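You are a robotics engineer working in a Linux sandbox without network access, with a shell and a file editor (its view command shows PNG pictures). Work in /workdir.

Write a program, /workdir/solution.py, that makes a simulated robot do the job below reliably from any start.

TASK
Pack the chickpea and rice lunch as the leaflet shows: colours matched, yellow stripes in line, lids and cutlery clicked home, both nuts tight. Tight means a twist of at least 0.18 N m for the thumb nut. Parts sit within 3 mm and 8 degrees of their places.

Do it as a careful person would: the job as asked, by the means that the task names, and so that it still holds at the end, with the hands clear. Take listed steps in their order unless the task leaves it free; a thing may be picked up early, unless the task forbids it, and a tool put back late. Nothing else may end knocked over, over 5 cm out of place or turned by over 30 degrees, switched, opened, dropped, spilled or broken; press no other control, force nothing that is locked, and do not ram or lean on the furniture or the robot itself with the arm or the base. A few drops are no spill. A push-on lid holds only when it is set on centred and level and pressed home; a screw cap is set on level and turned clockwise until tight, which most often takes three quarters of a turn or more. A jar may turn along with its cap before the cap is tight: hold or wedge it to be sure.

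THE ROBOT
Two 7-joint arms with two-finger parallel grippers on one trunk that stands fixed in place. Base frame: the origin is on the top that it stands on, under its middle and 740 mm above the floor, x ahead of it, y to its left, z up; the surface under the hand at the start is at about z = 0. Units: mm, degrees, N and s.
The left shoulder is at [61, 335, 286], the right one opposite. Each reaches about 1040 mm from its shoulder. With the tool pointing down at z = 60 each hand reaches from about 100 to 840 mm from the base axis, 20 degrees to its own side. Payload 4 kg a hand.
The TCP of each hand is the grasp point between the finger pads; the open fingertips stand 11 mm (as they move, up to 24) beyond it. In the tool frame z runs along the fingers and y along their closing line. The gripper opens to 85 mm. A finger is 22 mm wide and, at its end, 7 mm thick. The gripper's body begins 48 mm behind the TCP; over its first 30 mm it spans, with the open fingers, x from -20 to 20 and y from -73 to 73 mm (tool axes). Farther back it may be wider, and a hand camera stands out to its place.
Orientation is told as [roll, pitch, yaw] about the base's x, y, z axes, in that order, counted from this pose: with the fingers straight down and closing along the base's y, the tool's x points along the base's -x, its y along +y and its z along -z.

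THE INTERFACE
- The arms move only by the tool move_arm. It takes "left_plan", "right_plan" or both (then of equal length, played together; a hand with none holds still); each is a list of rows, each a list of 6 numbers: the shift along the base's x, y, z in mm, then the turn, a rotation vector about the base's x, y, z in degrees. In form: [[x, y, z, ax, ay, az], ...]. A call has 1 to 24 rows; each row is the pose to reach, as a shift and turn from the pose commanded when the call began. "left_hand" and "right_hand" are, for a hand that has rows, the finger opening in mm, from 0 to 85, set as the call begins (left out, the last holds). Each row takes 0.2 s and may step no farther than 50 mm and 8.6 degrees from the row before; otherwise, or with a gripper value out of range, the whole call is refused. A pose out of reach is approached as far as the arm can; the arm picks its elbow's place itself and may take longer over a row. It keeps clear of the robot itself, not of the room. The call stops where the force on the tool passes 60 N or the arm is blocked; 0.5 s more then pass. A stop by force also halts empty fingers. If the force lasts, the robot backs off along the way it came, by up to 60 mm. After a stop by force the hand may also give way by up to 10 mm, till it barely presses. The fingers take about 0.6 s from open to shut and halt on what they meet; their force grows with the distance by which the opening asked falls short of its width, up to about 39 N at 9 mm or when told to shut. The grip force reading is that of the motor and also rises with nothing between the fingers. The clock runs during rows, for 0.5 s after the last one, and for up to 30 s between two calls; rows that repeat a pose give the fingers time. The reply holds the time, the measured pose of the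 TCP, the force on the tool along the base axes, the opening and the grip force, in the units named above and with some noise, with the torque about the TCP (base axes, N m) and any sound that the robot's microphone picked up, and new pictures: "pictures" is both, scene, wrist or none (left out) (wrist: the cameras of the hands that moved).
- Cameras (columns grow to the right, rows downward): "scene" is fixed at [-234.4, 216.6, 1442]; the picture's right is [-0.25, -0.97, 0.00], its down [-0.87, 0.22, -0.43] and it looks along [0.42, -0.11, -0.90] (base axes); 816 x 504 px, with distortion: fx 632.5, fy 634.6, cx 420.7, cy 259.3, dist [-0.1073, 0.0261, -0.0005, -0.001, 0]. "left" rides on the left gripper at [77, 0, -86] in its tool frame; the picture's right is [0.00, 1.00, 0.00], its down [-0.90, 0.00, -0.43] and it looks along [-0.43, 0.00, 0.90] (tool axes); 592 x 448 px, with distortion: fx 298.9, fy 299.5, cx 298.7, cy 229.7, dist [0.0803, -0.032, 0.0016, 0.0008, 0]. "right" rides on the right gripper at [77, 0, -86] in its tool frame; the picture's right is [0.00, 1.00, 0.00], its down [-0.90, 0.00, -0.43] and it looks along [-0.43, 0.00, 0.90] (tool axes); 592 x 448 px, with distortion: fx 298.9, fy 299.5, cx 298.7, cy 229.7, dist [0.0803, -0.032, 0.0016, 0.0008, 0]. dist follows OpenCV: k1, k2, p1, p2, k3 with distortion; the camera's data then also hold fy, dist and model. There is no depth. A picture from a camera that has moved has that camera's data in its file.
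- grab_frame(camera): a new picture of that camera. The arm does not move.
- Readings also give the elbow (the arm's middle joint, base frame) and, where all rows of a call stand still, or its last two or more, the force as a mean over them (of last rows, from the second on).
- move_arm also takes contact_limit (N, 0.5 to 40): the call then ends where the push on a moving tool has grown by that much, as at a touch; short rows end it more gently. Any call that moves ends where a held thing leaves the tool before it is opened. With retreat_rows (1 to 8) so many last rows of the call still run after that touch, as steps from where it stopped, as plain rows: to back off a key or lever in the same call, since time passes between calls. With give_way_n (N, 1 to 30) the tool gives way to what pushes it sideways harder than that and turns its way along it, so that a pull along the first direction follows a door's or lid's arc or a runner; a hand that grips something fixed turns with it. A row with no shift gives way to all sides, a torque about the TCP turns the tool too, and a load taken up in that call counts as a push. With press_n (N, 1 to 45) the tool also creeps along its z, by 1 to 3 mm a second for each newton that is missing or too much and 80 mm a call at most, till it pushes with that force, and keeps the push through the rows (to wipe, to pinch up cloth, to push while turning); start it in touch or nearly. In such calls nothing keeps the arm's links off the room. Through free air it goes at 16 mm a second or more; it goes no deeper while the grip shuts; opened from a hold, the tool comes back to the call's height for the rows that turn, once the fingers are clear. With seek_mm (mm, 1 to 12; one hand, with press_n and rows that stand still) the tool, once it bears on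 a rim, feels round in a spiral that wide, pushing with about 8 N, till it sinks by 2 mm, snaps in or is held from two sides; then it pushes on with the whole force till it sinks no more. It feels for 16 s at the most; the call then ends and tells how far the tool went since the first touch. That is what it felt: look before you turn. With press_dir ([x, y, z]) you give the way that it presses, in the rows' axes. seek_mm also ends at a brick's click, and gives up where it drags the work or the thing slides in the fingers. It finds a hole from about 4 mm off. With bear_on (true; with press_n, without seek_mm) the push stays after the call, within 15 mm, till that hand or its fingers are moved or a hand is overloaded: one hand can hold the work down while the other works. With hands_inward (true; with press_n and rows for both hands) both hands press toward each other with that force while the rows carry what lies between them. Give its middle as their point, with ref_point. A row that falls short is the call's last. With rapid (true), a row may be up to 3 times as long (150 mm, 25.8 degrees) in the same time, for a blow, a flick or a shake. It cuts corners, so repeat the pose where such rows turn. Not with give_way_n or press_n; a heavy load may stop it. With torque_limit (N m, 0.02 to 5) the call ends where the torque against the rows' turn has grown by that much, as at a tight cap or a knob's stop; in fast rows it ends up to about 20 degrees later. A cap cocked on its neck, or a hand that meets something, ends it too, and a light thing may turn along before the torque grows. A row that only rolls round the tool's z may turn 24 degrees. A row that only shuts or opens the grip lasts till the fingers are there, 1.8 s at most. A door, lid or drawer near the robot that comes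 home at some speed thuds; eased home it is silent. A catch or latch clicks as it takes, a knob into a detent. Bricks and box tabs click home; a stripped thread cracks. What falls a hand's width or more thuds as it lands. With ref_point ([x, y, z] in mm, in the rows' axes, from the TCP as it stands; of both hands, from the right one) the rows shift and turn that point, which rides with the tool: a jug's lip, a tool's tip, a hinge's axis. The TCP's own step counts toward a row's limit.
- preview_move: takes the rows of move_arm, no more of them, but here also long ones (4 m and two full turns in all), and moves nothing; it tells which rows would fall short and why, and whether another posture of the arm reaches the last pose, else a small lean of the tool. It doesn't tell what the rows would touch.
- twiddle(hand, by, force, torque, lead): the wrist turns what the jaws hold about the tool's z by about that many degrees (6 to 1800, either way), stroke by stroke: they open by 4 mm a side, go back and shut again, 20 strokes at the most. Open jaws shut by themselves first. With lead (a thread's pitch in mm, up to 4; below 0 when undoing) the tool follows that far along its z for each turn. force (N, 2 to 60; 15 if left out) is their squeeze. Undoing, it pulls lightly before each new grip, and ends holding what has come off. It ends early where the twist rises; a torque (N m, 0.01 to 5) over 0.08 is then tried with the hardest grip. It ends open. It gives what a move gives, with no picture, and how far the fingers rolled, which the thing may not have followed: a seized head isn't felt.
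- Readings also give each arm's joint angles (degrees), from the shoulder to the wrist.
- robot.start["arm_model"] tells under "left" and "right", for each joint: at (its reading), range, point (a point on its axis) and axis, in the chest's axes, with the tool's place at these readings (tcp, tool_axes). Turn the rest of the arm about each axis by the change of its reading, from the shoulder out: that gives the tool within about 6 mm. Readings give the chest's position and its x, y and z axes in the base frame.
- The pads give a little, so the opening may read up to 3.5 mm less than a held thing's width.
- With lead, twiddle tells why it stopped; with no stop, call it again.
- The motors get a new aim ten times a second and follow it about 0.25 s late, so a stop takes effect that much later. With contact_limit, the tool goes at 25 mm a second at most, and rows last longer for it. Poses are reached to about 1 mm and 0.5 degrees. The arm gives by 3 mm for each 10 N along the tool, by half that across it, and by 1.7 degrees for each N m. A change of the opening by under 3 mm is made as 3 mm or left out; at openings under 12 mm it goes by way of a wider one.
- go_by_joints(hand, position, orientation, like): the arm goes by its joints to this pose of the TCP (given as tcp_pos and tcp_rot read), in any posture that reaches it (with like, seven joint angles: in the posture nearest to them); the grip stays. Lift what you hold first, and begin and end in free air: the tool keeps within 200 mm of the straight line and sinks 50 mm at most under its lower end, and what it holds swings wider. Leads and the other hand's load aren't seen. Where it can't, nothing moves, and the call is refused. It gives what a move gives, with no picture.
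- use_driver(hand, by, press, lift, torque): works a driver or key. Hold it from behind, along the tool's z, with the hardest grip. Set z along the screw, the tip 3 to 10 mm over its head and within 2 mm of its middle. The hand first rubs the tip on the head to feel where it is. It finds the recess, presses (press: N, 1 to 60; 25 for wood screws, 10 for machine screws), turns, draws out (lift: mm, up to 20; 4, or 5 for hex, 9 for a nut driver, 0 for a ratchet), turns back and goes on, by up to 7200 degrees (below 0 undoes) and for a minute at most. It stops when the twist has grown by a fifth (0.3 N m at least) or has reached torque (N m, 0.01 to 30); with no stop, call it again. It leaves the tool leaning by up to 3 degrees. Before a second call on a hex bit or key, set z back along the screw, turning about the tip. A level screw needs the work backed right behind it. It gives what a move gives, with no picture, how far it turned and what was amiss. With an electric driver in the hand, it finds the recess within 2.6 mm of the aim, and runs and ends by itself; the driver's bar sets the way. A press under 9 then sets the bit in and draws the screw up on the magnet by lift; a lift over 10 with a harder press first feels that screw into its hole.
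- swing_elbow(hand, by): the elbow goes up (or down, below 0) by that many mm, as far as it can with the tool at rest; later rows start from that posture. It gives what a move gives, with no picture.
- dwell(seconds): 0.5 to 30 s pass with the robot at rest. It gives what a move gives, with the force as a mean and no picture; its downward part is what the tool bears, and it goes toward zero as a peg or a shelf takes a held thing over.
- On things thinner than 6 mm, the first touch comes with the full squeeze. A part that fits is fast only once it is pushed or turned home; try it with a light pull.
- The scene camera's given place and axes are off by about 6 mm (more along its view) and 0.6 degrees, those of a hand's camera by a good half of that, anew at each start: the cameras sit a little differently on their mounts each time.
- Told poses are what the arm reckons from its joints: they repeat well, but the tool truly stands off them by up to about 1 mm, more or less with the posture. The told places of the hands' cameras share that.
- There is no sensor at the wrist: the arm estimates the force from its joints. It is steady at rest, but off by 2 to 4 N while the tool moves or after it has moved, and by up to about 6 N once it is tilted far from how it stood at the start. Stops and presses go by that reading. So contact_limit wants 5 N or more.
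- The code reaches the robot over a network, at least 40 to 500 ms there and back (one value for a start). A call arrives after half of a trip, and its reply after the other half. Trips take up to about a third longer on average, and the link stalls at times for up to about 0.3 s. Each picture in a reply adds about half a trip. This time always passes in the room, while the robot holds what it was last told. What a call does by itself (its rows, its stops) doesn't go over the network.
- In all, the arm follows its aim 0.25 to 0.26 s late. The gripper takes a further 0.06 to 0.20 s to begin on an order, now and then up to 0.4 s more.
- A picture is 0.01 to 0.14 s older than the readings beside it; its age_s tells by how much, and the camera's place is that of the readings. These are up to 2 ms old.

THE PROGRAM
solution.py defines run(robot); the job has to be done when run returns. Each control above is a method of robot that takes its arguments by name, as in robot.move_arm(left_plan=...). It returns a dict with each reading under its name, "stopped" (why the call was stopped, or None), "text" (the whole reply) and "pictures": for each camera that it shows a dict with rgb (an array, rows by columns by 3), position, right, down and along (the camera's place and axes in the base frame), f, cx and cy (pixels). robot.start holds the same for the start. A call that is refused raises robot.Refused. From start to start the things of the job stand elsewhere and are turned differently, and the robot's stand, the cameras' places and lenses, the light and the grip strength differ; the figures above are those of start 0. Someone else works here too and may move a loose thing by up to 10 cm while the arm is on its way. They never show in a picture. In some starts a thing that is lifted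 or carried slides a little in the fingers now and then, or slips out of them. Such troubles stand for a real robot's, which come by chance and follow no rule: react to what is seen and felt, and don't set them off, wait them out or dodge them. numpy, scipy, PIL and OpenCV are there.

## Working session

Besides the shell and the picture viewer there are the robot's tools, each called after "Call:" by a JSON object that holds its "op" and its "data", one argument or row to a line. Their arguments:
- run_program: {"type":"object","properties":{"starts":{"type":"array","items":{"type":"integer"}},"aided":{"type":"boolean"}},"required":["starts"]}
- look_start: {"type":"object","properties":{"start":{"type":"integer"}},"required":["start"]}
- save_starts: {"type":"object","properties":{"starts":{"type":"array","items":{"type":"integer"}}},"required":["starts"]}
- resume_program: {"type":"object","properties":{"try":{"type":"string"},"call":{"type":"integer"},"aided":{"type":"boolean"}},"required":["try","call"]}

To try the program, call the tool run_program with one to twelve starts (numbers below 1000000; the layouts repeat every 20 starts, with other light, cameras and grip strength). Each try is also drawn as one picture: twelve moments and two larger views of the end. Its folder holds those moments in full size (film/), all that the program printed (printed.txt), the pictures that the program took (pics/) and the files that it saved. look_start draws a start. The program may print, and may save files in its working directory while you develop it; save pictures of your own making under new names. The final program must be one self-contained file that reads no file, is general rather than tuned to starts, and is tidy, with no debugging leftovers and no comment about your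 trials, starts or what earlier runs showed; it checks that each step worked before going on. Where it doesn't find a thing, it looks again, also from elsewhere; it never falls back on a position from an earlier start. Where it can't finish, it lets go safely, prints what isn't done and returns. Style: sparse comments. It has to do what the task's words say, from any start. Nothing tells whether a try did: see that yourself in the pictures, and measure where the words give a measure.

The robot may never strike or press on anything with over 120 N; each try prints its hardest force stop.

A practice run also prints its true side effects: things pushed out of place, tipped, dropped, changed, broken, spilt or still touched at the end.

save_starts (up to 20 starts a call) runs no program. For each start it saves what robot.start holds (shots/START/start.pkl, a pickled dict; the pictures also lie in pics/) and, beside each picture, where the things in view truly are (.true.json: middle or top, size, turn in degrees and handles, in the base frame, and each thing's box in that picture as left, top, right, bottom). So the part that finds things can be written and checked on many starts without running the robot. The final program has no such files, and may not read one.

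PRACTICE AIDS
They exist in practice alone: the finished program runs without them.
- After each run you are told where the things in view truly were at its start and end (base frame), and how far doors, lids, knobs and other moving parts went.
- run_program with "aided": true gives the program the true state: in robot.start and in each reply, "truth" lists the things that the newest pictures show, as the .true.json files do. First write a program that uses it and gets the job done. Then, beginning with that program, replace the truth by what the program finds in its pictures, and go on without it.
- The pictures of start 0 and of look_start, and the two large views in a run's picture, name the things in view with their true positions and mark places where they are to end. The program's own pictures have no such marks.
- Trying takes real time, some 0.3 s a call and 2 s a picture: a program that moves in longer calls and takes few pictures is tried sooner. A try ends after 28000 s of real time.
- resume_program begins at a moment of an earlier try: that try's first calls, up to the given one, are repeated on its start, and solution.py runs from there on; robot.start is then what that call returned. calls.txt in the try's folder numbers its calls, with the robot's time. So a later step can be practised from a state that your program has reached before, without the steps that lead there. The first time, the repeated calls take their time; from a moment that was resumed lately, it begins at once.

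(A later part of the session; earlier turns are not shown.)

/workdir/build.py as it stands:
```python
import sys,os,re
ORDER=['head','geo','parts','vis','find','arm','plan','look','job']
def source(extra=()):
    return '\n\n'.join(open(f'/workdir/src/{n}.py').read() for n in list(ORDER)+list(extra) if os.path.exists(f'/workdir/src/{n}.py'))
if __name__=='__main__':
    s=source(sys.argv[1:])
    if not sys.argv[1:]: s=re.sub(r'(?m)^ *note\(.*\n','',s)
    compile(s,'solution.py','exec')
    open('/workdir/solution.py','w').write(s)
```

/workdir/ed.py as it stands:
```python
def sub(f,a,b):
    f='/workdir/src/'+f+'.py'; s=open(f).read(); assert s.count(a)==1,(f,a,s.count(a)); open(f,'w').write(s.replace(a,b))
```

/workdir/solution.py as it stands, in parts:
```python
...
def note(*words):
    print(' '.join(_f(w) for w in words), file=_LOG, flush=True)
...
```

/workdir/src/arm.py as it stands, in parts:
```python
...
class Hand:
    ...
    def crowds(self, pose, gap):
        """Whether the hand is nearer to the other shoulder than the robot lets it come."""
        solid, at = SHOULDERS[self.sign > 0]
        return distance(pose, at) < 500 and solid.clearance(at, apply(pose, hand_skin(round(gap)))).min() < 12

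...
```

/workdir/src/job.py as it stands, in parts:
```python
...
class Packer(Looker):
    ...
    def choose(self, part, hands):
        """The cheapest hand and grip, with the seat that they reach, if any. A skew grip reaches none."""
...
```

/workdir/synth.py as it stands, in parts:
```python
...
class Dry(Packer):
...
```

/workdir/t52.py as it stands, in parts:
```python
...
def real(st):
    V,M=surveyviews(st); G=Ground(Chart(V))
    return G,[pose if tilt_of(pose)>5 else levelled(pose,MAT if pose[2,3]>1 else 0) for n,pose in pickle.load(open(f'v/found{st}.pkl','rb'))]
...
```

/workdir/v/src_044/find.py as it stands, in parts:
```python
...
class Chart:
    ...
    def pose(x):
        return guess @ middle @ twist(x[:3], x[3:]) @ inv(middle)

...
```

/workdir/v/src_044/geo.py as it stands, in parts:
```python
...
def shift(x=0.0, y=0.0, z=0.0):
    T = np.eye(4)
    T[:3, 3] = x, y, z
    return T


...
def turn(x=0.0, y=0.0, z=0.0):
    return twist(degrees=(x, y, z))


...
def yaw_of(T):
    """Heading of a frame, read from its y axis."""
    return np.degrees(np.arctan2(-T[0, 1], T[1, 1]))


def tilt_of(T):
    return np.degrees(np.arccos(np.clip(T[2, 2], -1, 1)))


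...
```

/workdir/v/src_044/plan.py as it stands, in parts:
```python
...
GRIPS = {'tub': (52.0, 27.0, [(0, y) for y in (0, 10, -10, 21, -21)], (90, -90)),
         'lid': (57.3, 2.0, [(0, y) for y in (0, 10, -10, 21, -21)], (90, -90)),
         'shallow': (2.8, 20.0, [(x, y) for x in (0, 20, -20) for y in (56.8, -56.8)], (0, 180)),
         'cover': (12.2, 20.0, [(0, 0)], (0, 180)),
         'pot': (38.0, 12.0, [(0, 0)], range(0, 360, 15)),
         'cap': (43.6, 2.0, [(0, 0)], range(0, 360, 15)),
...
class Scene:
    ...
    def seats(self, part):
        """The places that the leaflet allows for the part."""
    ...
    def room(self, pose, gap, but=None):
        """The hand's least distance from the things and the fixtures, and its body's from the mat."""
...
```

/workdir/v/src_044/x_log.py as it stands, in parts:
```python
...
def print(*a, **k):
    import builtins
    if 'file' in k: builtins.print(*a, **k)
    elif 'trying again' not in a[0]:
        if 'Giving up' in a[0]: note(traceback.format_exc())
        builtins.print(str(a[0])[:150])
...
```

```bash
cd /workdir; for s in 0 1; do echo == $s; grep "#####\|drag\|TROUBLE\|located\|TIPPED\|=====" runs/046_start$s/log.txt | cut -c1-220; done
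```

```text
== 0
===== red tub 0.72 right [-40.0 0.0 31.9 y180.0 t55.0] 0.00 False
TIPPED red tub side (1.00 -0.00 0.00) [555.2 249.5 6.0 y-89.8 t0.0]
===== red tub 0.03 right [11.9 -0.0 89.0 y180.0 t35.0] 0.00 False
TIPPED red tub long (0.00 1.00 0.00) [554.7 250.0 6.0 y-0.0 t0.0]
located red tub (0.00 -1.00 0.00) [555.4 249.7 3.7 y0.4 t0.3]
##### DRAG red tub [555.4 249.7 3.7 y0.4 t0.3]
drag red tub [555.5 249.6 6.0 y0.2 t0.0] [-10.0 -17.3 0.0 y-0.0 t0.0] left [555.5 258.3 82.3 y90.0 t40.0] 50.00
dragged [545.7 240.6 83.7 y89.9 t39.9] [1.8, 1.1, 3.4]
located red tub (0.00 -1.00 0.00) [555.0 249.8 3.6 y0.3 t0.3]
##### DRAG red tub [555.0 249.8 3.6 y0.3 t0.3]
drag red tub [555.4 249.6 6.0 y0.2 t0.0] [-10.0 -17.3 0.0 y-0.0 t0.0] left [555.4 249.4 83.8 y90.0 t20.0] 50.00
dragged [546.9 233.6 84.4 y90.1 t19.9] [-0.3, 1.9, 4.6]
located red tub (0.00 -1.00 0.00) [554.5 250.7 6.3 y0.6 t1.4]
##### DRAG red tub [554.5 250.7 6.3 y0.6 t1.4]
drag red tub [555.3 250.0 6.0 y0.2 t0.0] [-10.0 -17.3 0.0 y-0.0 t0.0] left [555.3 258.6 82.3 y90.0 t40.0] 50.00
dragged [547.9 242.0 84.3 y90.1 t40.0] [4.1, -1.4, 6.8]
located red tub (0.00 -1.00 0.00) [554.9 250.1 4.0 y0.4 t0.5]
##### DRAG white lid [200.9 118.9 6.4 y45.6 t4.7]
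drag white lid [201.7 118.4 5.2 y45.8 t0.3] [19.3 -5.2 0.0 y-0.0 t0.0] left [201.7 109.7 41.5 y90.0 t40.0] 9.78
dragged [220.1 105.0 42.5 y89.8 t40.4] [-4.7, 1.8, 8.8]
located white lid (0.00 0.00 1.00) [202.7 119.1 6.3 y45.7 t1.2]
##### DRAG white lid [202.7 119.1 6.3 y45.7 t1.2]
drag white lid [202.8 119.3 6.0 y45.7 t0.0] [19.3 -5.2 0.0 y-0.0 t0.0] right [202.7 119.3 43.8 y-0.0 t20.0] 46.44
dragged [220.0 115.4 43.6 y-0.0 t20.1] [-4.9, 0.3, 5.4]
located white lid (0.00 0.00 1.00) [202.9 119.0 5.7 y45.7 t1.6]
===== red tub 0.13 right [-34.9 0.0 43.0 y-0.0 t35.0] 0.00 False
===== red tub 0.20 left [14.0 0.0 83.9 y-0.0 t55.0] 0.00 False
===== white tub 2.17 left [0.0 -21.0 47.8 y90.0 t0.0] 0.00 True
===== red tub 2.19 left [0.0 -21.0 47.8 y-90.0 t0.0] 0.00 True
===== red tub 0.00 left [8.9 -0.0 89.0 y180.0 t35.0] 0.00 False
===== red tub 2.06 left [0.0 21.0 47.8 y90.0 t0.0] 0.00 True
== 1
===== red tub 0.00 left [34.9 -0.0 37.0 y180.0 t35.0] 0.00 False
TIPPED red tub side (1.00 0.00 0.00) [355.1 499.6 6.0 y120.0 t0.0]
===== red tub 0.00 left [11.9 -0.0 89.0 y180.0 t35.0] 0.00 False
TIPPED red tub long (0.00 1.00 -0.00) [380.7 274.9 6.0 y60.0 t0.0]
located red tub (0.00 -1.00 0.00) [380.6 276.1 3.3 y60.1 t0.3]
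##### DRAG red tub [380.6 276.1 3.3 y60.1 t0.3]
drag red tub [380.6 275.7 6.0 y60.1 t0.0] [-17.3 -10.0 0.0 y-0.0 t0.0] left [380.6 267.1 82.3 y90.0 t40.0] 8.59
dragged [365.8 257.9 83.3 y90.2 t40.3] [4.7, 5.3, 8.5]
located red tub (0.00 -1.00 0.00) [381.1 276.0 3.8 y60.2 t0.4]
##### DRAG red tub [381.1 276.0 3.8 y60.2 t0.4]
drag red tub [380.7 275.5 6.0 y60.0 t0.0] [0.0 20.0 0.0 y-0.0 t0.0] left [380.7 275.7 83.8 y90.0 t20.0] 31.21
dragged [381.4 294.0 84.0 y90.0 t19.5] [-2.6, -4.8, 6.9]
located red tub (0.00 -1.00 0.00) [380.9 275.0 7.1 y59.8 t1.0]
##### DRAG red tub [380.9 275.0 7.1 y59.8 t1.0]
drag red tub [380.8 275.6 6.0 y60.2 t0.0] [-17.3 -10.0 0.0 y-0.0 t0.0] left [380.8 266.9 82.3 y90.0 t40.0] 8.37
dragged [365.2 257.6 83.4 y89.7 t40.2] [5.2, 4.7, 7.8]
located red tub (0.00 -1.00 0.00) [381.0 275.9 3.4 y60.2 t0.4]
##### DRAG white lid [192.4 81.6 -0.8 y93.7 t0.3]
drag white lid [197.6 84.9 5.7 y92.5 t0.3] [14.1 14.1 0.0 y-0.0 t0.0] left [205.0 80.5 42.1 y150.0 t40.0] 18.49
dragged [217.5 92.6 42.5 y149.9 t40.4] [-3.3, -1.1, 8.4]
located white lid (0.00 0.00 1.00) [196.5 85.4 5.1 y92.9 t2.0]
##### DRAG white lid [196.5 85.4 5.1 y92.9 t2.0]
drag white lid [197.4 85.2 6.0 y92.5 t0.0] [10.0 17.3 0.0 y-0.0 t0.0] left [197.4 85.3 43.8 y90.0 t20.0] 42.99
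dragged [207.1 99.8 43.6 y89.7 t19.6] [-3.9, -2.1, 6.9]
located white lid (0.00 0.00 1.00) [197.0 86.1 4.9 y92.8 t1.5]
===== red tub 0.26 right [-40.0 0.0 37.9 y180.0 t55.0] 0.00 False
===== red tub 0.20 left [8.9 -0.0 89.0 y180.0 t35.0] 0.00 False
===== white tub 2.06 left [0.0 -21.0 47.8 y90.0 t0.0] 0.00 True
===== red tub 2.06 left [0.0 21.0 47.8 y90.0 t0.0] 0.00 True
TROUBLE the red tub slipped out of the fingers
located red tub (0.00 -1.00 0.00) [274.8 44.0 11.0 y147.9 t7.8]
===== red tub 0.02 left [-34.9 0.0 43.0 y-0.0 t35.0] 0.00 False
===== red tub 0.00 left [8.9 -0.0 89.0 y180.0 t35.0] 0.00 False
===== red tub 2.10 left [0.0 -21.0 47.8 y-90.0 t0.0] 0.00 True
===== red tub 0.00 left [8.9 -0.0 89.0 y180.0 t35.0] 0.00 False
===== red tub 2.10 left [0.0 21.0 47.8 y90.0 t0.0] 0.00 True
```

```bash
cd /workdir; for f in $(grep -l "^dragged" runs/*/log.txt | grep -v 046_); do echo == $f; grep -A6 "^drag " $f | grep "^drag\|^located" | cut -c1-200 | head -24; done
```

```text
== runs/038_start13/log.txt
drag green cap [448.3 179.1 70.0 y85.8 t1.5] [10.0 -17.3 0.0 y-0.0 t0.0] left [448.8 180.1 136.6 y60.0 t0.0] 10.37
dragged [461.0 161.6 137.9 y60.1 t0.4] [1.7, 0.8, 10.7]
located green cap (0.00 0.00 1.00) [442.0 156.4 75.8 y-0.9 t7.0]
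drag green cap [442.0 156.4 75.8 y-0.9 t7.0] [19.3 5.2 0.0 y-0.0 t0.0] left [443.4 156.6 111.9 y60.0 t0.0] 9.97
dragged [462.4 161.7 102.9 y59.9 t0.2] [-1.4, -1.3, 5.5]
drag green cap [455.8 159.7 72.7 y0.4 t2.1] [19.3 -5.2 0.0 y-0.0 t0.0] left [455.5 159.9 108.9 y60.0 t0.0] 12.55
dragged [474.0 154.5 99.2 y59.8 t0.2] [-3.6, 1.4, 9.4]
located green cap (0.00 0.00 1.00) [472.6 155.1 71.2 y-0.7 t4.0]
== runs/038_start14/log.txt
drag yellow cap [474.3 85.9 72.0 y79.1 t13.1] [19.3 5.2 0.0 y-0.0 t0.0] left [472.7 76.4 137.5 y180.0 t0.0] 3.69
dragged [491.9 81.6 138.3 y179.8 t0.1] [-2.8, 0.4, 2.8]
located yellow cap (1.00 0.00 0.00) [482.6 84.8 71.6 y78.8 t1.6]
drag yellow cap [482.6 84.8 71.6 y78.8 t1.6] [20.0 0.0 0.0 y-0.0 t0.0] left [483.8 85.2 138.2 y30.0 t0.0] 8.16
dragged [504.6 85.3 138.2 y30.0 t0.1] [-0.9, -1.3, 3.0]
drag yellow cap [492.4 85.6 74.9 y79.3 t3.7] [-20.0 0.0 0.0 y-0.0 t0.0] left [491.3 83.1 141.5 y60.0 t0.0] 8.21
dragged [472.4 83.5 138.5 y59.9 t0.1] [0.9, 1.5, 5.5]
located yellow cap (1.00 0.00 0.00) [482.9 84.6 71.7 y78.6 t0.9]
drag yellow cap [482.9 84.6 71.7 y78.6 t0.9] [20.0 0.0 0.0 y-0.0 t0.0] left [483.4 85.0 138.4 y90.0 t0.0] 8.51
dragged [504.2 84.6 137.7 y90.0 t0.2] [0.2, 1.4, 3.1]
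located yellow cap (1.00 0.00 0.00) [491.4 83.5 72.7 y79.3 t10.1]
drag yellow cap [491.4 83.5 72.7 y79.3 t10.1] [5.2 19.3 0.0 y-0.0 t0.0] left [490.6 76.1 138.7 y180.0 t0.0] 4.20
dragged [497.1 94.9 138.8 y-180.0 t0.3] [-1.0, -1.7, 4.6]
drag yellow cap [490.7 82.0 74.7 y87.0 t9.3] [-19.3 5.2 0.0 y-0.0 t0.0] left [492.3 75.4 140.8 y180.0 t0.0] 5.30
dragged [473.4 81.1 138.6 y-180.0 t0.0] [0.5, 0.6, 4.2]
located yellow cap (1.00 0.00 0.00) [482.9 82.7 72.0 y86.8 t1.9]
drag yellow cap [482.9 82.7 72.0 y86.8 t1.9] [19.3 5.2 0.0 y-0.0 t0.0] left [481.6 83.3 138.7 y180.0 t0.0] 10.73
dragged [501.6 88.2 138.5 y-179.8 t0.1] [-0.1, -1.4, 4.5]
located yellow cap (1.00 0.00 0.00) [490.5 82.0 71.6 y89.8 t9.4]
drag yellow cap [490.5 82.0 71.6 y89.8 t9.4] [-19.3 5.2 0.0 y-0.0 t0.0] left [490.7 75.0 137.6 y180.0 t0.0] 2.68
dragged [471.7 80.1 138.6 y-179.9 t0.1] [0.9, 0.0, 5.1]
drag yellow cap [482.4 80.8 72.9 y89.2 t1.6] [-20.0 0.0 0.0 y-0.0 t0.0] left [483.2 81.7 139.5 y180.0 t0.0] 9.39
dragged [465.0 81.5 139.0 y-179.9 t0.4] [-0.3, -0.4, 6.7]
located yellow cap (1.00 0.00 0.00) [474.3 81.8 74.3 y81.6 t8.0]
== runs/038_start19/log.txt
drag yellow pot [438.5 112.5 71.0 y90.1 t0.5] [5.2 19.3 0.0 y-0.0 t0.0] left [438.1 112.7 132.9 y30.0 t0.0] 22.59
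dragged [443.5 130.7 132.7 y30.2 t0.4] [-0.7, -1.6, 3.8]
located yellow pot (1.00 0.00 0.00) [440.1 113.3 71.1 y94.1 t1.8]
drag yellow pot [440.1 113.3 71.1 y94.1 t1.8] [5.2 19.3 0.0 y-0.0 t0.0] left [438.8 113.3 133.0 y30.0 t0.0] 23.43
dragged [444.1 130.8 133.8 y30.3 t0.5] [-1.2, -3.3, 5.1]
drag yellow pot [441.4 112.2 71.7 y99.6 t1.2] [5.2 19.3 0.0 y-0.0 t0.0] left [440.6 112.5 133.6 y30.0 t0.0] 24.98
dragged [446.3 130.1 133.1 y30.1 t0.5] [-0.4, -2.5, 5.7]
located yellow pot (1.00 0.00 0.00) [444.5 115.1 71.3 y-75.5 t0.1]
drag green pot [429.8 150.8 69.9 y-0.6 t1.2] [14.1 14.1 0.0 y-0.0 t0.0] left [429.2 150.5 124.1 y60.0 t0.0] 17.49
dragged [442.7 163.5 125.2 y59.9 t0.6] [-5.7, -4.7, 6.4]
located green pot (0.00 0.00 1.00) [431.2 152.8 70.3 y-1.2 t1.7]
== runs/038_start4/log.txt
drag blue cap [467.7 231.5 73.7 y92.7 t4.3] [17.3 -10.0 0.0 y-0.0 t0.0] left [468.2 234.6 140.3 y180.0 t0.0] 4.60
dragged [486.6 224.0 139.6 y179.8 t0.1] [-0.8, 0.9, 6.3]
located blue cap (1.00 0.00 0.00) [475.1 232.4 72.5 y88.9 t4.5]
drag blue cap [475.7 232.2 74.6 y-90.2 t3.1] [14.1 -14.1 0.0 y-0.0 t0.0] left [475.6 234.5 141.2 y180.0 t0.0] 5.46
dragged [490.4 220.6 138.9 y179.7 t0.0] [-1.4, 0.8, 4.3]
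located blue cap (1.00 0.00 0.00) [484.3 227.6 92.6 y91.4 t5.0]
drag blue cap [484.9 232.6 72.6 y91.8 t1.7] [-19.3 -5.2 0.0 y-0.0 t0.0] left [484.8 231.4 139.2 y180.0 t0.0] 6.29
dragged [466.8 226.2 139.6 y-179.9 t0.4] [2.4, 0.7, 6.2]
located blue cap (1.00 0.00 0.00) [476.2 232.3 71.9 y90.0 t4.4]
drag blue cap [476.7 232.2 74.2 y-88.6 t3.8] [14.1 -14.1 0.0 y-0.0 t0.0] left [475.9 234.9 140.8 y180.0 t0.0] 4.96
dragged [490.1 220.6 138.8 y180.0 t0.1] [-0.5, 1.6, 3.9]
located blue cap (1.00 0.00 0.00) [483.1 228.0 92.3 y91.7 t4.8]
drag blue cap [484.2 232.8 72.9 y91.2 t1.5] [-19.3 -5.2 0.0 y-0.0 t0.0] left [484.8 231.9 139.5 y180.0 t0.0] 6.00
dragged [467.0 226.3 139.4 y179.7 t0.3] [3.6, 0.9, 7.2]
located blue cap (1.00 0.00 0.00) [473.7 232.7 72.8 y90.2 t3.2]
drag blue cap [473.7 232.7 72.8 y90.2 t3.2] [17.3 -10.0 0.0 y-0.0 t0.0] left [474.5 234.9 139.4 y180.0 t0.0] 3.70
dragged [491.9 224.4 139.1 y180.0 t0.1] [-1.1, 2.8, 4.5]
located blue cap (1.00 0.00 0.00) [475.1 233.0 72.0 y88.7 t3.8]
== runs/039_start12/log.txt
drag blue cap [486.8 233.4 71.8 y100.0 t5.8] [-19.3 5.2 0.0 y-0.0 t0.0] left [488.4 229.5 138.2 y60.0 t0.0] 10.61
dragged [469.7 233.5 137.4 y59.9 t0.4] [2.2, -0.5, 6.9]
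located blue cap (0.00 0.00 1.00) [476.4 224.5 68.9 y1.8 t0.8]
drag blue cap [483.6 226.4 81.1 y95.8 t33.3] [-5.2 19.3 0.0 y-0.0 t0.0] left [479.1 231.2 115.4 y60.0 t0.0] 3.47
dragged [479.5 230.8 134.1 y60.0 t0.2] [-0.9, 1.9, 3.1]
drag blue cap [483.8 225.9 82.2 y90.2 t34.6] [14.1 -14.1 0.0 y-0.0 t0.0] left [479.0 230.7 116.3 y60.0 t0.0] 3.31
dragged [479.4 230.4 133.2 y59.8 t0.1] [1.3, 0.7, 4.1]
located blue cap (0.00 0.00 1.00) [478.5 224.2 70.9 y0.0 t1.3]
drag blue cap [483.9 225.8 76.6 y90.5 t28.7] [0.0 20.0 0.0 y-0.0 t0.0] left [480.0 230.1 111.4 y60.0 t0.0] 1.84
dragged [480.7 230.0 134.5 y60.1 t0.1] [-0.3, 1.8, 3.5]
located blue cap (0.00 0.00 1.00) [478.2 224.0 70.7 y0.6 t1.4]
drag blue cap [484.5 226.1 81.2 y91.6 t34.4] [14.1 14.1 0.0 y-0.0 t0.0] left [479.2 230.3 115.4 y60.0 t0.0] 2.97
dragged [479.7 230.5 133.8 y59.9 t0.3] [-0.4, 1.4, 2.4]
== runs/039_start15/log.txt
drag blue pot [499.6 102.9 68.2 y-3.5 t7.7] [-0.0 -20.0 0.0 y-0.0 t0.0] left [501.5 106.5 122.1 y60.0 t0.0] 18.11
dragged [502.8 87.2 125.9 y60.1 t0.5] [0.3, 2.7, 6.5]
located blue pot (0.00 0.00 1.00) [499.1 105.5 70.9 y2.2 t4.0]
drag green cap [489.9 141.3 72.9 y97.0 t1.1] [10.0 -17.3 0.0 y-0.0 t0.0] left [490.5 140.8 139.6 y180.0 t0.0] 6.26
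dragged [500.6 122.2 137.8 y179.9 t0.3] [-0.5, -1.6, 4.6]
located green cap (1.00 0.00 0.00) [494.8 127.2 69.5 y97.3 t2.9]
drag green cap [492.6 139.2 75.6 y99.6 t31.6] [-17.3 10.0 0.0 y-0.0 t0.0] left [497.2 117.5 135.9 y60.0 t0.0] 9.72
dragged [481.9 125.8 139.9 y59.8 t0.6] [1.0, -2.0, 11.4]
located green cap (1.00 0.00 0.00) [479.4 137.7 73.3 y100.3 t7.6]
drag green cap [479.3 138.6 73.8 y98.3 t5.5] [17.3 -10.0 0.0 y-0.0 t0.0] left [479.5 142.6 140.3 y180.0 t0.0] 5.50
dragged [498.3 133.6 139.2 y-180.0 t0.1] [1.8, -0.1, 7.0]
located green cap (1.00 0.00 0.00) [488.6 139.3 73.3 y97.3 t6.5]
drag green cap [488.1 140.0 73.3 y95.0 t4.8] [14.1 -14.1 0.0 y-0.0 t0.0] left [487.8 143.6 139.8 y180.0 t0.0] 4.44
dragged [502.4 128.1 139.5 y179.8 t0.2] [0.2, -2.1, 6.7]
drag green cap [478.8 139.6 75.0 y91.4 t7.8] [17.3 -10.0 0.0 y-0.0 t0.0] left [479.6 145.2 141.3 y180.0 t0.0] 5.20
dragged [498.2 136.7 138.8 y179.9 t0.1] [0.2, 0.6, 5.8]
located green cap (1.00 0.00 0.00) [488.4 139.4 72.5 y91.5 t7.7]
== runs/039_start17/log.txt
drag yellow pot [499.8 146.9 76.0 y52.8 t17.3] [-17.3 10.0 0.0 y-0.0 t0.0] left [491.1 140.0 136.2 y60.0 t0.0] 21.35
dragged [473.5 150.2 136.0 y60.0 t0.1] [-0.8, -0.7, -2.2]
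located yellow pot (1.00 0.00 0.00) [496.1 148.0 75.0 y53.8 t14.6]
drag yellow pot [497.2 147.8 75.6 y52.7 t16.3] [-14.1 14.1 0.0 y-0.0 t0.0] left [489.5 140.5 136.0 y60.0 t0.0] 22.70
dragged [475.6 155.0 135.6 y60.1 t0.3] [-2.2, -1.1, -1.6]
drag yellow pot [491.8 141.0 72.2 y50.5 t0.8] [-17.3 10.0 0.0 y-0.0 t0.0] left [491.3 140.7 134.1 y60.0 t0.0] 20.64
dragged [474.2 150.6 130.1 y60.0 t0.1] [0.1, -1.1, -3.5]
located yellow pot (1.00 0.00 0.00) [493.5 138.7 71.2 y48.2 t0.9]
drag yellow pot [494.3 137.5 71.5 y47.1 t0.9] [-17.3 10.0 0.0 y-0.0 t0.0] left [493.7 137.7 133.4 y60.0 t0.0] 18.42
dragged [476.0 148.0 129.9 y60.2 t0.1] [-1.2, -2.6, -1.0]
drag yellow pot [493.5 137.6 72.8 y47.6 t1.7] [-17.3 10.0 0.0 y-0.0 t0.0] left [493.8 136.5 134.7 y60.0 t0.0] 18.20
dragged [476.6 146.4 130.8 y60.0 t0.0] [-1.4, -1.0, -2.1]
drag blue cap [468.5 257.1 72.7 y78.2 t12.8] [19.3 -5.2 0.0 y-0.0 t0.0] left [469.6 266.4 138.3 y180.0 t0.0] 3.76
dragged [490.1 262.4 142.9 y-179.7 t0.4] [-2.1, 2.9, 10.7]
located blue cap (1.00 0.00 0.00) [445.4 260.5 71.4 y74.0 t0.8]
drag blue cap [445.8 259.0 74.3 y74.1 t2.9] [-5.2 -19.3 0.0 y-0.0 t0.0] left [446.6 261.0 140.9 y180.0 t0.0] 8.64
dragged [442.3 241.1 138.9 y179.9 t0.4] [-1.1, -2.2, 4.6]
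drag blue cap [444.0 258.4 74.9 y80.2 t30.1] [14.1 14.1 0.0 y-0.0 t0.0] left [439.4 237.6 135.8 y60.0 t0.0] 9.62
dragged [455.4 250.4 138.7 y59.9 t0.5] [-1.4, 0.1, 5.5]
located blue cap (1.00 0.00 0.00) [466.5 256.7 72.4 y84.4 t14.7]
drag blue cap [466.4 257.6 75.6 y82.5 t14.0] [19.3 -5.2 0.0 y-0.0 t0.0] left [468.1 267.7 141.0 y180.0 t0.0] 4.96
dragged [488.4 264.5 142.0 y-179.9 t0.2] [-4.9, 2.0, 11.9]
located blue cap (1.00 0.00 0.00) [471.7 257.0 72.8 y86.1 t15.4]
drag blue cap [472.1 257.8 74.9 y85.0 t14.7] [17.3 -10.0 0.0 y-0.0 t0.0] left [474.2 268.3 140.1 y180.0 t0.0] 4.09
== runs/039_start19/log.txt
drag green pot [425.0 90.1 77.5 y70.7 t13.4] [20.0 0.0 0.0 y-0.0 t0.0] left [429.0 97.9 138.4 y30.0 t0.0] 10.62
dragged [450.3 96.3 138.5 y30.1 t0.2] [0.0, -2.9, 5.0]
located green pot (1.00 0.00 0.00) [435.4 89.4 74.2 y68.3 t15.8]
drag green pot [434.7 87.6 77.7 y69.7 t19.5] [17.3 10.0 0.0 y-0.0 t0.0] left [439.5 99.2 137.5 y30.0 t0.0] 21.00
dragged [457.2 109.1 136.4 y30.3 t0.3] [-0.8, 0.4, -2.4]
drag green pot [432.3 108.7 72.3 y-145.1 t1.3] [19.3 5.2 0.0 y-0.0 t0.0] left [432.6 107.9 134.2 y30.0 t0.0] 13.89
dragged [451.3 111.8 132.5 y30.0 t0.3] [-3.4, -2.3, 4.9]
located green pot (1.00 0.00 0.00) [444.3 111.8 71.5 y34.0 t2.4]
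== runs/041_start0/log.txt
drag green cap [440.0 59.7 74.0 y89.9 t1.1] [20.0 0.0 0.0 y-0.0 t0.0] left [439.8 59.8 110.2 y30.0 t0.0] 8.45
dragged [459.4 59.2 99.3 y30.3 t0.1] [-2.2, -0.5, 5.9]
located green cap (0.00 0.00 1.00) [457.3 59.4 72.1 y-1.1 t1.4]
== runs/041_start12/log.txt
drag orange cap [452.1 175.3 74.1 y95.4 t5.1] [10.0 -17.3 0.0 y-0.0 t0.0] left [452.5 179.1 140.6 y60.0 t0.0] 10.35
dragged [463.3 161.4 138.8 y60.0 t0.5] [0.7, 0.8, 5.4]
located orange cap (1.00 0.00 0.00) [452.8 175.9 71.9 y93.3 t0.8]
drag orange cap [452.6 176.2 73.1 y92.8 t1.0] [10.0 -17.3 0.0 y-0.0 t0.0] left [452.4 175.5 139.8 y60.0 t0.0] 9.52
dragged [463.1 156.4 138.1 y60.0 t0.2] [0.3, 1.0, 5.5]
drag orange cap [451.2 154.3 76.4 y0.1 t11.6] [19.3 5.2 0.0 y-0.0 t0.0] left [451.6 156.7 112.3 y60.0 t0.0] 9.70
dragged [471.8 160.6 110.7 y60.0 t0.1] [-1.6, 0.3, 3.9]
located orange cap (0.00 0.00 1.00) [452.5 155.4 73.8 y1.2 t9.2]
drag orange cap [450.6 154.8 76.3 y-0.0 t11.9] [20.0 0.0 0.0 y-0.0 t0.0] left [450.9 157.3 112.2 y60.0 t0.0] 10.32
dragged [470.7 157.2 110.9 y60.1 t0.2] [-1.9, 1.6, 5.6]
drag yellow cap [431.6 136.8 82.6 y154.2 t2.3] [19.3 -5.2 0.0 y-0.0 t0.0] left [433.1 135.9 149.2 y60.0 t0.0] 14.55
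dragged [453.1 129.8 145.6 y59.9 t0.5] [0.8, -0.4, 3.9]
located yellow cap (1.00 0.00 0.00) [439.6 127.5 78.6 y160.9 t8.3]
drag yellow cap [444.0 124.8 81.8 y148.0 t22.8] [5.2 -19.3 0.0 y-0.0 t0.0] left [428.9 131.4 145.1 y60.0 t0.0] 9.18
dragged [433.0 114.0 139.1 y60.0 t0.7] [-3.6, 6.9, 8.4]
== runs/041_start14/log.txt
drag yellow cap [505.2 160.2 72.8 y85.8 t3.1] [-20.0 0.0 0.0 y-0.0 t0.0] left [504.5 160.2 109.0 y60.0 t0.0] 9.85
dragged [486.1 159.7 99.0 y59.8 t0.5] [4.1, 0.3, 4.0]
located yellow cap (0.00 0.00 1.00) [488.0 159.5 71.7 y-0.6 t1.9]
== runs/041_start15/log.txt
drag green cap [451.9 109.7 78.1 y86.2 t43.8] [-10.0 -17.3 0.0 y-0.0 t0.0] left [449.1 101.9 111.0 y30.0 t0.0] 1.53
dragged [449.3 101.5 125.9 y30.0 t0.1] [0.7, 0.4, 0.5]
located green cap (0.00 0.00 1.00) [446.9 101.6 93.8 y2.3 t9.5]
drag green cap [448.1 108.6 77.0 y90.4 t21.1] [5.2 -19.3 0.0 y-0.0 t0.0] right [448.4 104.3 112.4 y-60.0 t0.0] 3.72
dragged [449.0 104.2 126.1 y-59.9 t0.3] [-0.3, 0.9, -0.2]
drag blue cap [440.9 64.2 77.2 y89.6 t8.5] [20.0 0.0 0.0 y-0.0 t0.0] left [440.7 62.4 113.3 y30.0 t0.0] 10.61
dragged [460.1 61.6 102.5 y29.8 t0.4] [-1.8, -2.1, 5.6]
located blue cap (0.00 0.00 1.00) [453.6 64.9 75.8 y1.4 t6.5]
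== runs/041_start17/log.txt
drag yellow cap [496.0 187.7 77.3 y85.5 t11.8] [-19.3 -5.2 0.0 y-0.0 t0.0] left [496.5 185.3 113.2 y60.0 t0.0] 10.39
dragged [479.1 180.1 104.0 y60.0 t0.4] [1.3, -0.5, 3.2]
located yellow cap (0.00 0.00 1.00) [483.3 183.2 74.9 y0.2 t5.5]
== runs/041_start19/log.txt
drag green pot [451.4 95.6 73.0 y179.1 t2.8] [5.2 19.3 0.0 y-0.0 t0.0] left [451.6 93.7 134.8 y30.0 t0.0] 12.65
dragged [456.2 111.0 132.4 y29.9 t0.6] [-3.0, -1.1, 3.6]
located green pot (1.00 0.00 0.00) [456.7 105.9 72.0 y179.7 t0.7]
drag yellow cap [439.1 26.1 74.7 y83.9 t15.0] [5.2 19.3 0.0 y-0.0 t0.0] left [435.6 15.6 139.9 y180.0 t0.0] 4.46
dragged [440.4 34.1 138.2 y179.8 t0.3] [-3.1, -1.1, 5.6]
located yellow cap (1.00 0.00 0.00) [437.0 25.3 71.6 y85.3 t13.7]
drag yellow cap [438.3 25.9 74.5 y85.5 t13.9] [5.2 19.3 0.0 y-0.0 t0.0] left [437.1 15.8 140.0 y180.0 t0.0] 4.58
dragged [442.5 33.9 138.2 y180.0 t0.1] [-0.1, 0.2, 3.9]
drag yellow cap [437.7 17.6 74.1 y83.6 t3.7] [19.3 5.2 0.0 y-0.0 t0.0] left [437.0 20.3 140.7 y30.0 t0.0] 6.10
dragged [457.3 25.0 138.5 y30.3 t0.3] [0.6, -2.0, 5.0]
located yellow cap (1.00 0.00 0.00) [447.1 24.4 71.9 y85.5 t12.1]
drag yellow cap [448.2 24.6 74.4 y85.6 t12.7] [-5.2 19.3 0.0 y-0.0 t0.0] left [445.3 15.7 140.0 y180.0 t0.0] 4.60
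dragged [440.4 34.7 138.9 y-180.0 t0.2] [-0.6, 0.7, 4.5]
drag yellow cap [438.5 24.7 75.4 y90.5 t12.7] [19.3 5.2 0.0 y-0.0 t0.0] left [438.5 15.3 141.0 y180.0 t0.0] 5.31
dragged [458.9 19.9 138.2 y-179.8 t0.2] [0.3, 1.9, 6.3]
located yellow cap (1.00 0.00 0.00) [446.4 24.3 72.4 y90.3 t12.7]
drag yellow cap [446.8 24.6 74.7 y91.0 t12.6] [19.3 5.2 0.0 y-0.0 t0.0] left [446.6 15.3 140.4 y180.0 t0.0] 4.66
dragged [466.5 20.8 138.4 y-179.9 t0.2] [0.0, 0.0, 4.0]
located yellow cap (1.00 0.00 0.00) [455.4 24.1 72.0 y90.2 t12.6]
```

```bash
cd /workdir; export OMP_NUM_THREADS=1 OPENBLAS_NUM_THREADS=1; cp v/src_044/job.py src/job.py; python3 - <<'EOF'
from ed import sub
sub('job', '''        if least < 1.5 or failed > 1.9 or self.room(pose, GRIPS[part.kind][0], part) < 0:
''', '''        if least < 1.5 or failed > 1.9 or self.room(pose, GRIPS[part.kind][0], part) < 0 or hand.crowds(pose, opening):
''')
EOF
diff -r src v/src_042 | grep -v "^Only"; python3 t59.py 0 42 | cut -c1-200; cat > t62.py <<'EOF'
from synth import *
import synth,t52
synth.layout=lambda seed,X=None: t52.real(seed)
J=Dry(3)
tub=next(p for p in J.parts if p.name=='red tub'); white=next(p for p in J.parts if p.name=='white tub')
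white.pose=J.seats(white)[0].pose; J.packed.append(white)
tub.pose=shift(126.6,429.8,0.3)@turn(z=42.5)
f=lambda w:'[%.0f %.0f %.0f y%.0f t%.0f]'%(*w[:3,3],yaw_of(w),180-tilt_of(w))
c=J.choose(tub,J.hands); print(c.cost,c.hand.side,f(c.grip),tilt_of(c.skew),f(tub.pose@c.skew@c.grip))
EOF
python3 t62.py
```

```text
diff -r src/arm.py v/src_042/arm.py
6d5
< SHOULDERS = [(Solid(oval(104), 0, 345), shift(60, y)) for y in (332, -332)]
66,71d64
<     def skin(self):
<         """Points on the open hand, or on the hand and its load, in the tool frame."""
<         if not self.load:
<             return hand_skin(85)
<         return np.vstack([hand_skin(round(GRIPS[self.load.kind][0])), apply(self.hold, self.load.skin)])
< 
79c72
<         """The pose with these figures, drawn into reach and forward off the shoulders."""
---
>         """The pose with these figures, drawn into reach."""
89,90d81
<         while pose[0, 3] < 390 and min(s.clearance(at, apply(pose, self.skin())).min() for s, at in SHOULDERS) < 12:
<             pose[0, 3] += 4
99,103d89
<     def crowds(self, pose, gap):
<         """Whether the hand is nearer to the other shoulder than the robot lets it come."""
<         solid, at = SHOULDERS[self.sign > 0]
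<         return distance(pose, at) < 500 and solid.clearance(at, apply(pose, hand_skin(round(gap)))).min() < 12
< 
145d130
<             polar[0] -= max(0, self.from_polar(polar)[0, 3] - max(541, self.aim[0, 3], goal[0, 3]))
diff -r src/job.py v/src_042/job.py
28c28
<         if least < 1.5 or failed > 1.9 or self.room(pose, GRIPS[part.kind][0], part) < 0 or hand.crowds(pose, opening):
---
>         if least < 1.5 or failed > 1.9 or self.room(pose, GRIPS[part.kind][0], part) < 0:
diff -r src/plan.py v/src_042/plan.py
92,93c92,94
<         # No camera has looked into the room beside the shoulders.
<         self.fixtures = SHOULDERS + [(block(-400, 105, -300, 300, 0, 600), shift(y=y)) for y in (945, -945)]
---
>         # The robot's shoulders, and the room beside them, into which no camera has looked.
>         self.fixtures = [(solid, shift(y=side * y)) for side in (1, -1) for solid, y in
>                          ((Solid(oval(104), 0, 345, at=shift(60)), 332), (block(-400, 105, -300, 300, 0, 600), 945))]
152c153,155
<         points = apply(pose, hand.skin()[::3])
---
>         points = apply(pose, hand_skin(round(GRIPS[hand.load.kind][0] if hand.load else 85))[::3])
>         if hand.load:
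>             points = np.vstack([points, apply(pose @ hand.hold, hand.load.skin[::3])])
0 red tub [155 363 0 y15 t0] l [151 386 49 y-75 t41] views [187, 102] tops [187, 108, 205]  []
1 white lid [197 336 0 y52 t0] r [198 335 30 y142 t20] views [155, 86] tops [155, 187]  []
2 red tub [131 238 0 y-98 t0] r [138 237 53 y172 t20] views [177, 109] tops [177, 209]  []
3 fork [167 -405 0 y-150 t0] l [189 -390 29 y30 t22] views [122, 92] tops [122, 186]  []
4 nut [199 -328 0 y29 t0] l [201 -327 29 y-151 t20] views [154, 85] tops [154, 378]  []
5 green cap [147 -259 0 y103 t0] l [149 -258 33 y-152 t20] views [158, 89] tops [158, 189]  []
6 blue pot [159 295 0 y135 t0] r [163 289 34 y120 t20] views [158, 90] tops [158, 190]  []
7 red tub [189 370 0 y-81 t0] l [206 372 53 y-171 t20] views [177, 109] tops [177, 209]  []
8 white lid [189 279 0 y115 t0] r [190 279 30 y-155 t20] views [167, 86] tops [167, 127]  []
9 red tub [127 407 0 y-143 t0] l [150 382 49 y127 t42] views [186, 102] tops [186, 108, 205]  []
10 fork [163 -412 0 y54 t0] l [156 -422 33 y54 t40] views [114, 99] tops [114, 99, 334]  []
11 nut [178 332 0 y10 t0] r [180 330 35 y145 t20] views [160, 91] tops [160, 192]  []
12 green cap [110 -251 0 y65 t0] l [112 -250 27 y-130 t20] views [152, 83] tops [152, 183]  []
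13 blue pot [150 -238 0 y94 t0] l [149 -231 40 y94 t20] views [134, 102] tops [134, 100]  []
14 red tub [137 404 0 y-107 t0] r [146 399 51 y163 t31] views [183, 105] tops [183, 207]  []
15 white lid [178 387 0 y124 t0] l [182 390 31 y-146 t30] views [163, 85] tops [163, 187]  []
16 red tub [167 348 0 y34 t0] r [183 325 53 y-56 t20] views [147, 115] tops [147, 209]  []
17 fork [134 -288 0 y91 t0] l [137 -271 35 y91 t31] views [122, 99] tops [122, 99, 191]  []
18 nut [148 -284 0 y30 t0] l [153 -284 30 y180 t25] views [159, 86] tops [187]  []
19 green cap [117 -250 0 y22 t0] l [116 -246 31 y-144 t22] views [157, 87] tops [157, 296]  []
20 blue pot [151 -340 0 y-172 t0] l [160 -341 37 y-141 t24] views [163, 93] tops [194]  []
21 red tub [155 402 0 y-104 t0] r [165 398 51 y166 t31] views [183, 105] tops [207]  []
22 white lid [164 370 0 y-4 t0] l [164 378 30 y86 t40] views [111, 96] tops [111, 96, 187]  []
23 red tub [169 383 0 y46 t0] r [189 364 53 y-44 t20] views [147, 115] tops [147, 209]  []
24 fork [175 349 0 y-45 t0] r [164 360 35 y135 t30] views [167, 89] tops [167, 94, 179]  []
25 nut [101 -420 0 y132 t0] r [106 -429 34 y117 t40] views [197, 172] tops [197, 334, 335]  []
26 green cap [133 -382 0 y-103 t0] r [142 -387 26 y152 t40] views [165, 79] tops [165, 183]  []
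27 blue pot [144 294 0 y116 t0] r [149 289 34 y131 t20] views [158, 90] tops [158, 190]  []
28 red tub [153 428 0 y-84 t0] l [164 429 51 y-174 t30] views [183, 106] tops [183, 208]  []
29 white lid [163 307 0 y8 t0] r [165 292 31 y-82 t30] views [118, 95] tops [118, 187]  []
30 red tub [185 359 0 y-48 t0] r [188 355 53 y-138 t15] views [223, 161] tops [161, 210]  []
31 fork [128 -433 0 y170 t0] r [157 -439 35 y170 t30] views [167, 89] tops [167, 95]  []
32 nut [164 -315 0 y116 t0] l [167 -314 35 y-154 t20] views [160, 91] tops [192]  []
33 green cap [193 -311 0 y92 t0] l [195 -315 31 y-148 t17] views [295, 88] tops [295, 187]  []
34 blue pot [125 406 0 y-126 t0] l [127 420 36 y-96 t40] views [174, 89] tops [174, 377, 372]  []
35 red tub [163 292 0 y-23 t0] r [157 268 53 y-113 t18] views [155, 114] tops [155, 114, 209]  []
36 white lid [140 261 0 y-38 t0] r [124 237 30 y-128 t40] views [111, 96] tops [111, 96, 187]  []
37 red tub [169 386 0 y25 t0] r [175 378 51 y-65 t31] views [138, 115] tops [138, 207]  []
38 fork [165 265 0 y-132 t0] r [185 278 32 y-132 t15] views [142, 92] tops [142, 189]  []
39 nut [152 -324 0 y110 t0] l [158 -320 29 y-145 t30] views [161, 84] tops [161, 186]  []
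40 green cap [184 -274 0 y21 t0] l [190 -274 29 y157 t14] views [148, 86] tops [148, 269]  []
41 blue pot [135 -279 0 y-62 t0] l [141 -274 40 y-137 t20] views [164, 96] tops [164, 196]  []
15.011296545982509 right [0 -13 43 y-90 t40] 14.999999999999996 [138 422 43 y-48 t42]
```

```bash
cd /workdir; python3 build.py; grep -c "note(" solution.py; awk 'length>125' solution.py | wc -l; wc -l solution.py; python3 -m pyflakes solution.py 2>&1 | head; cp solution.py v/sol_047.py; rm -rf v/src_047; cp -r src v/src_047
```

```text
0
0
1904 solution.py
python3.13: No module named pyflakes
```

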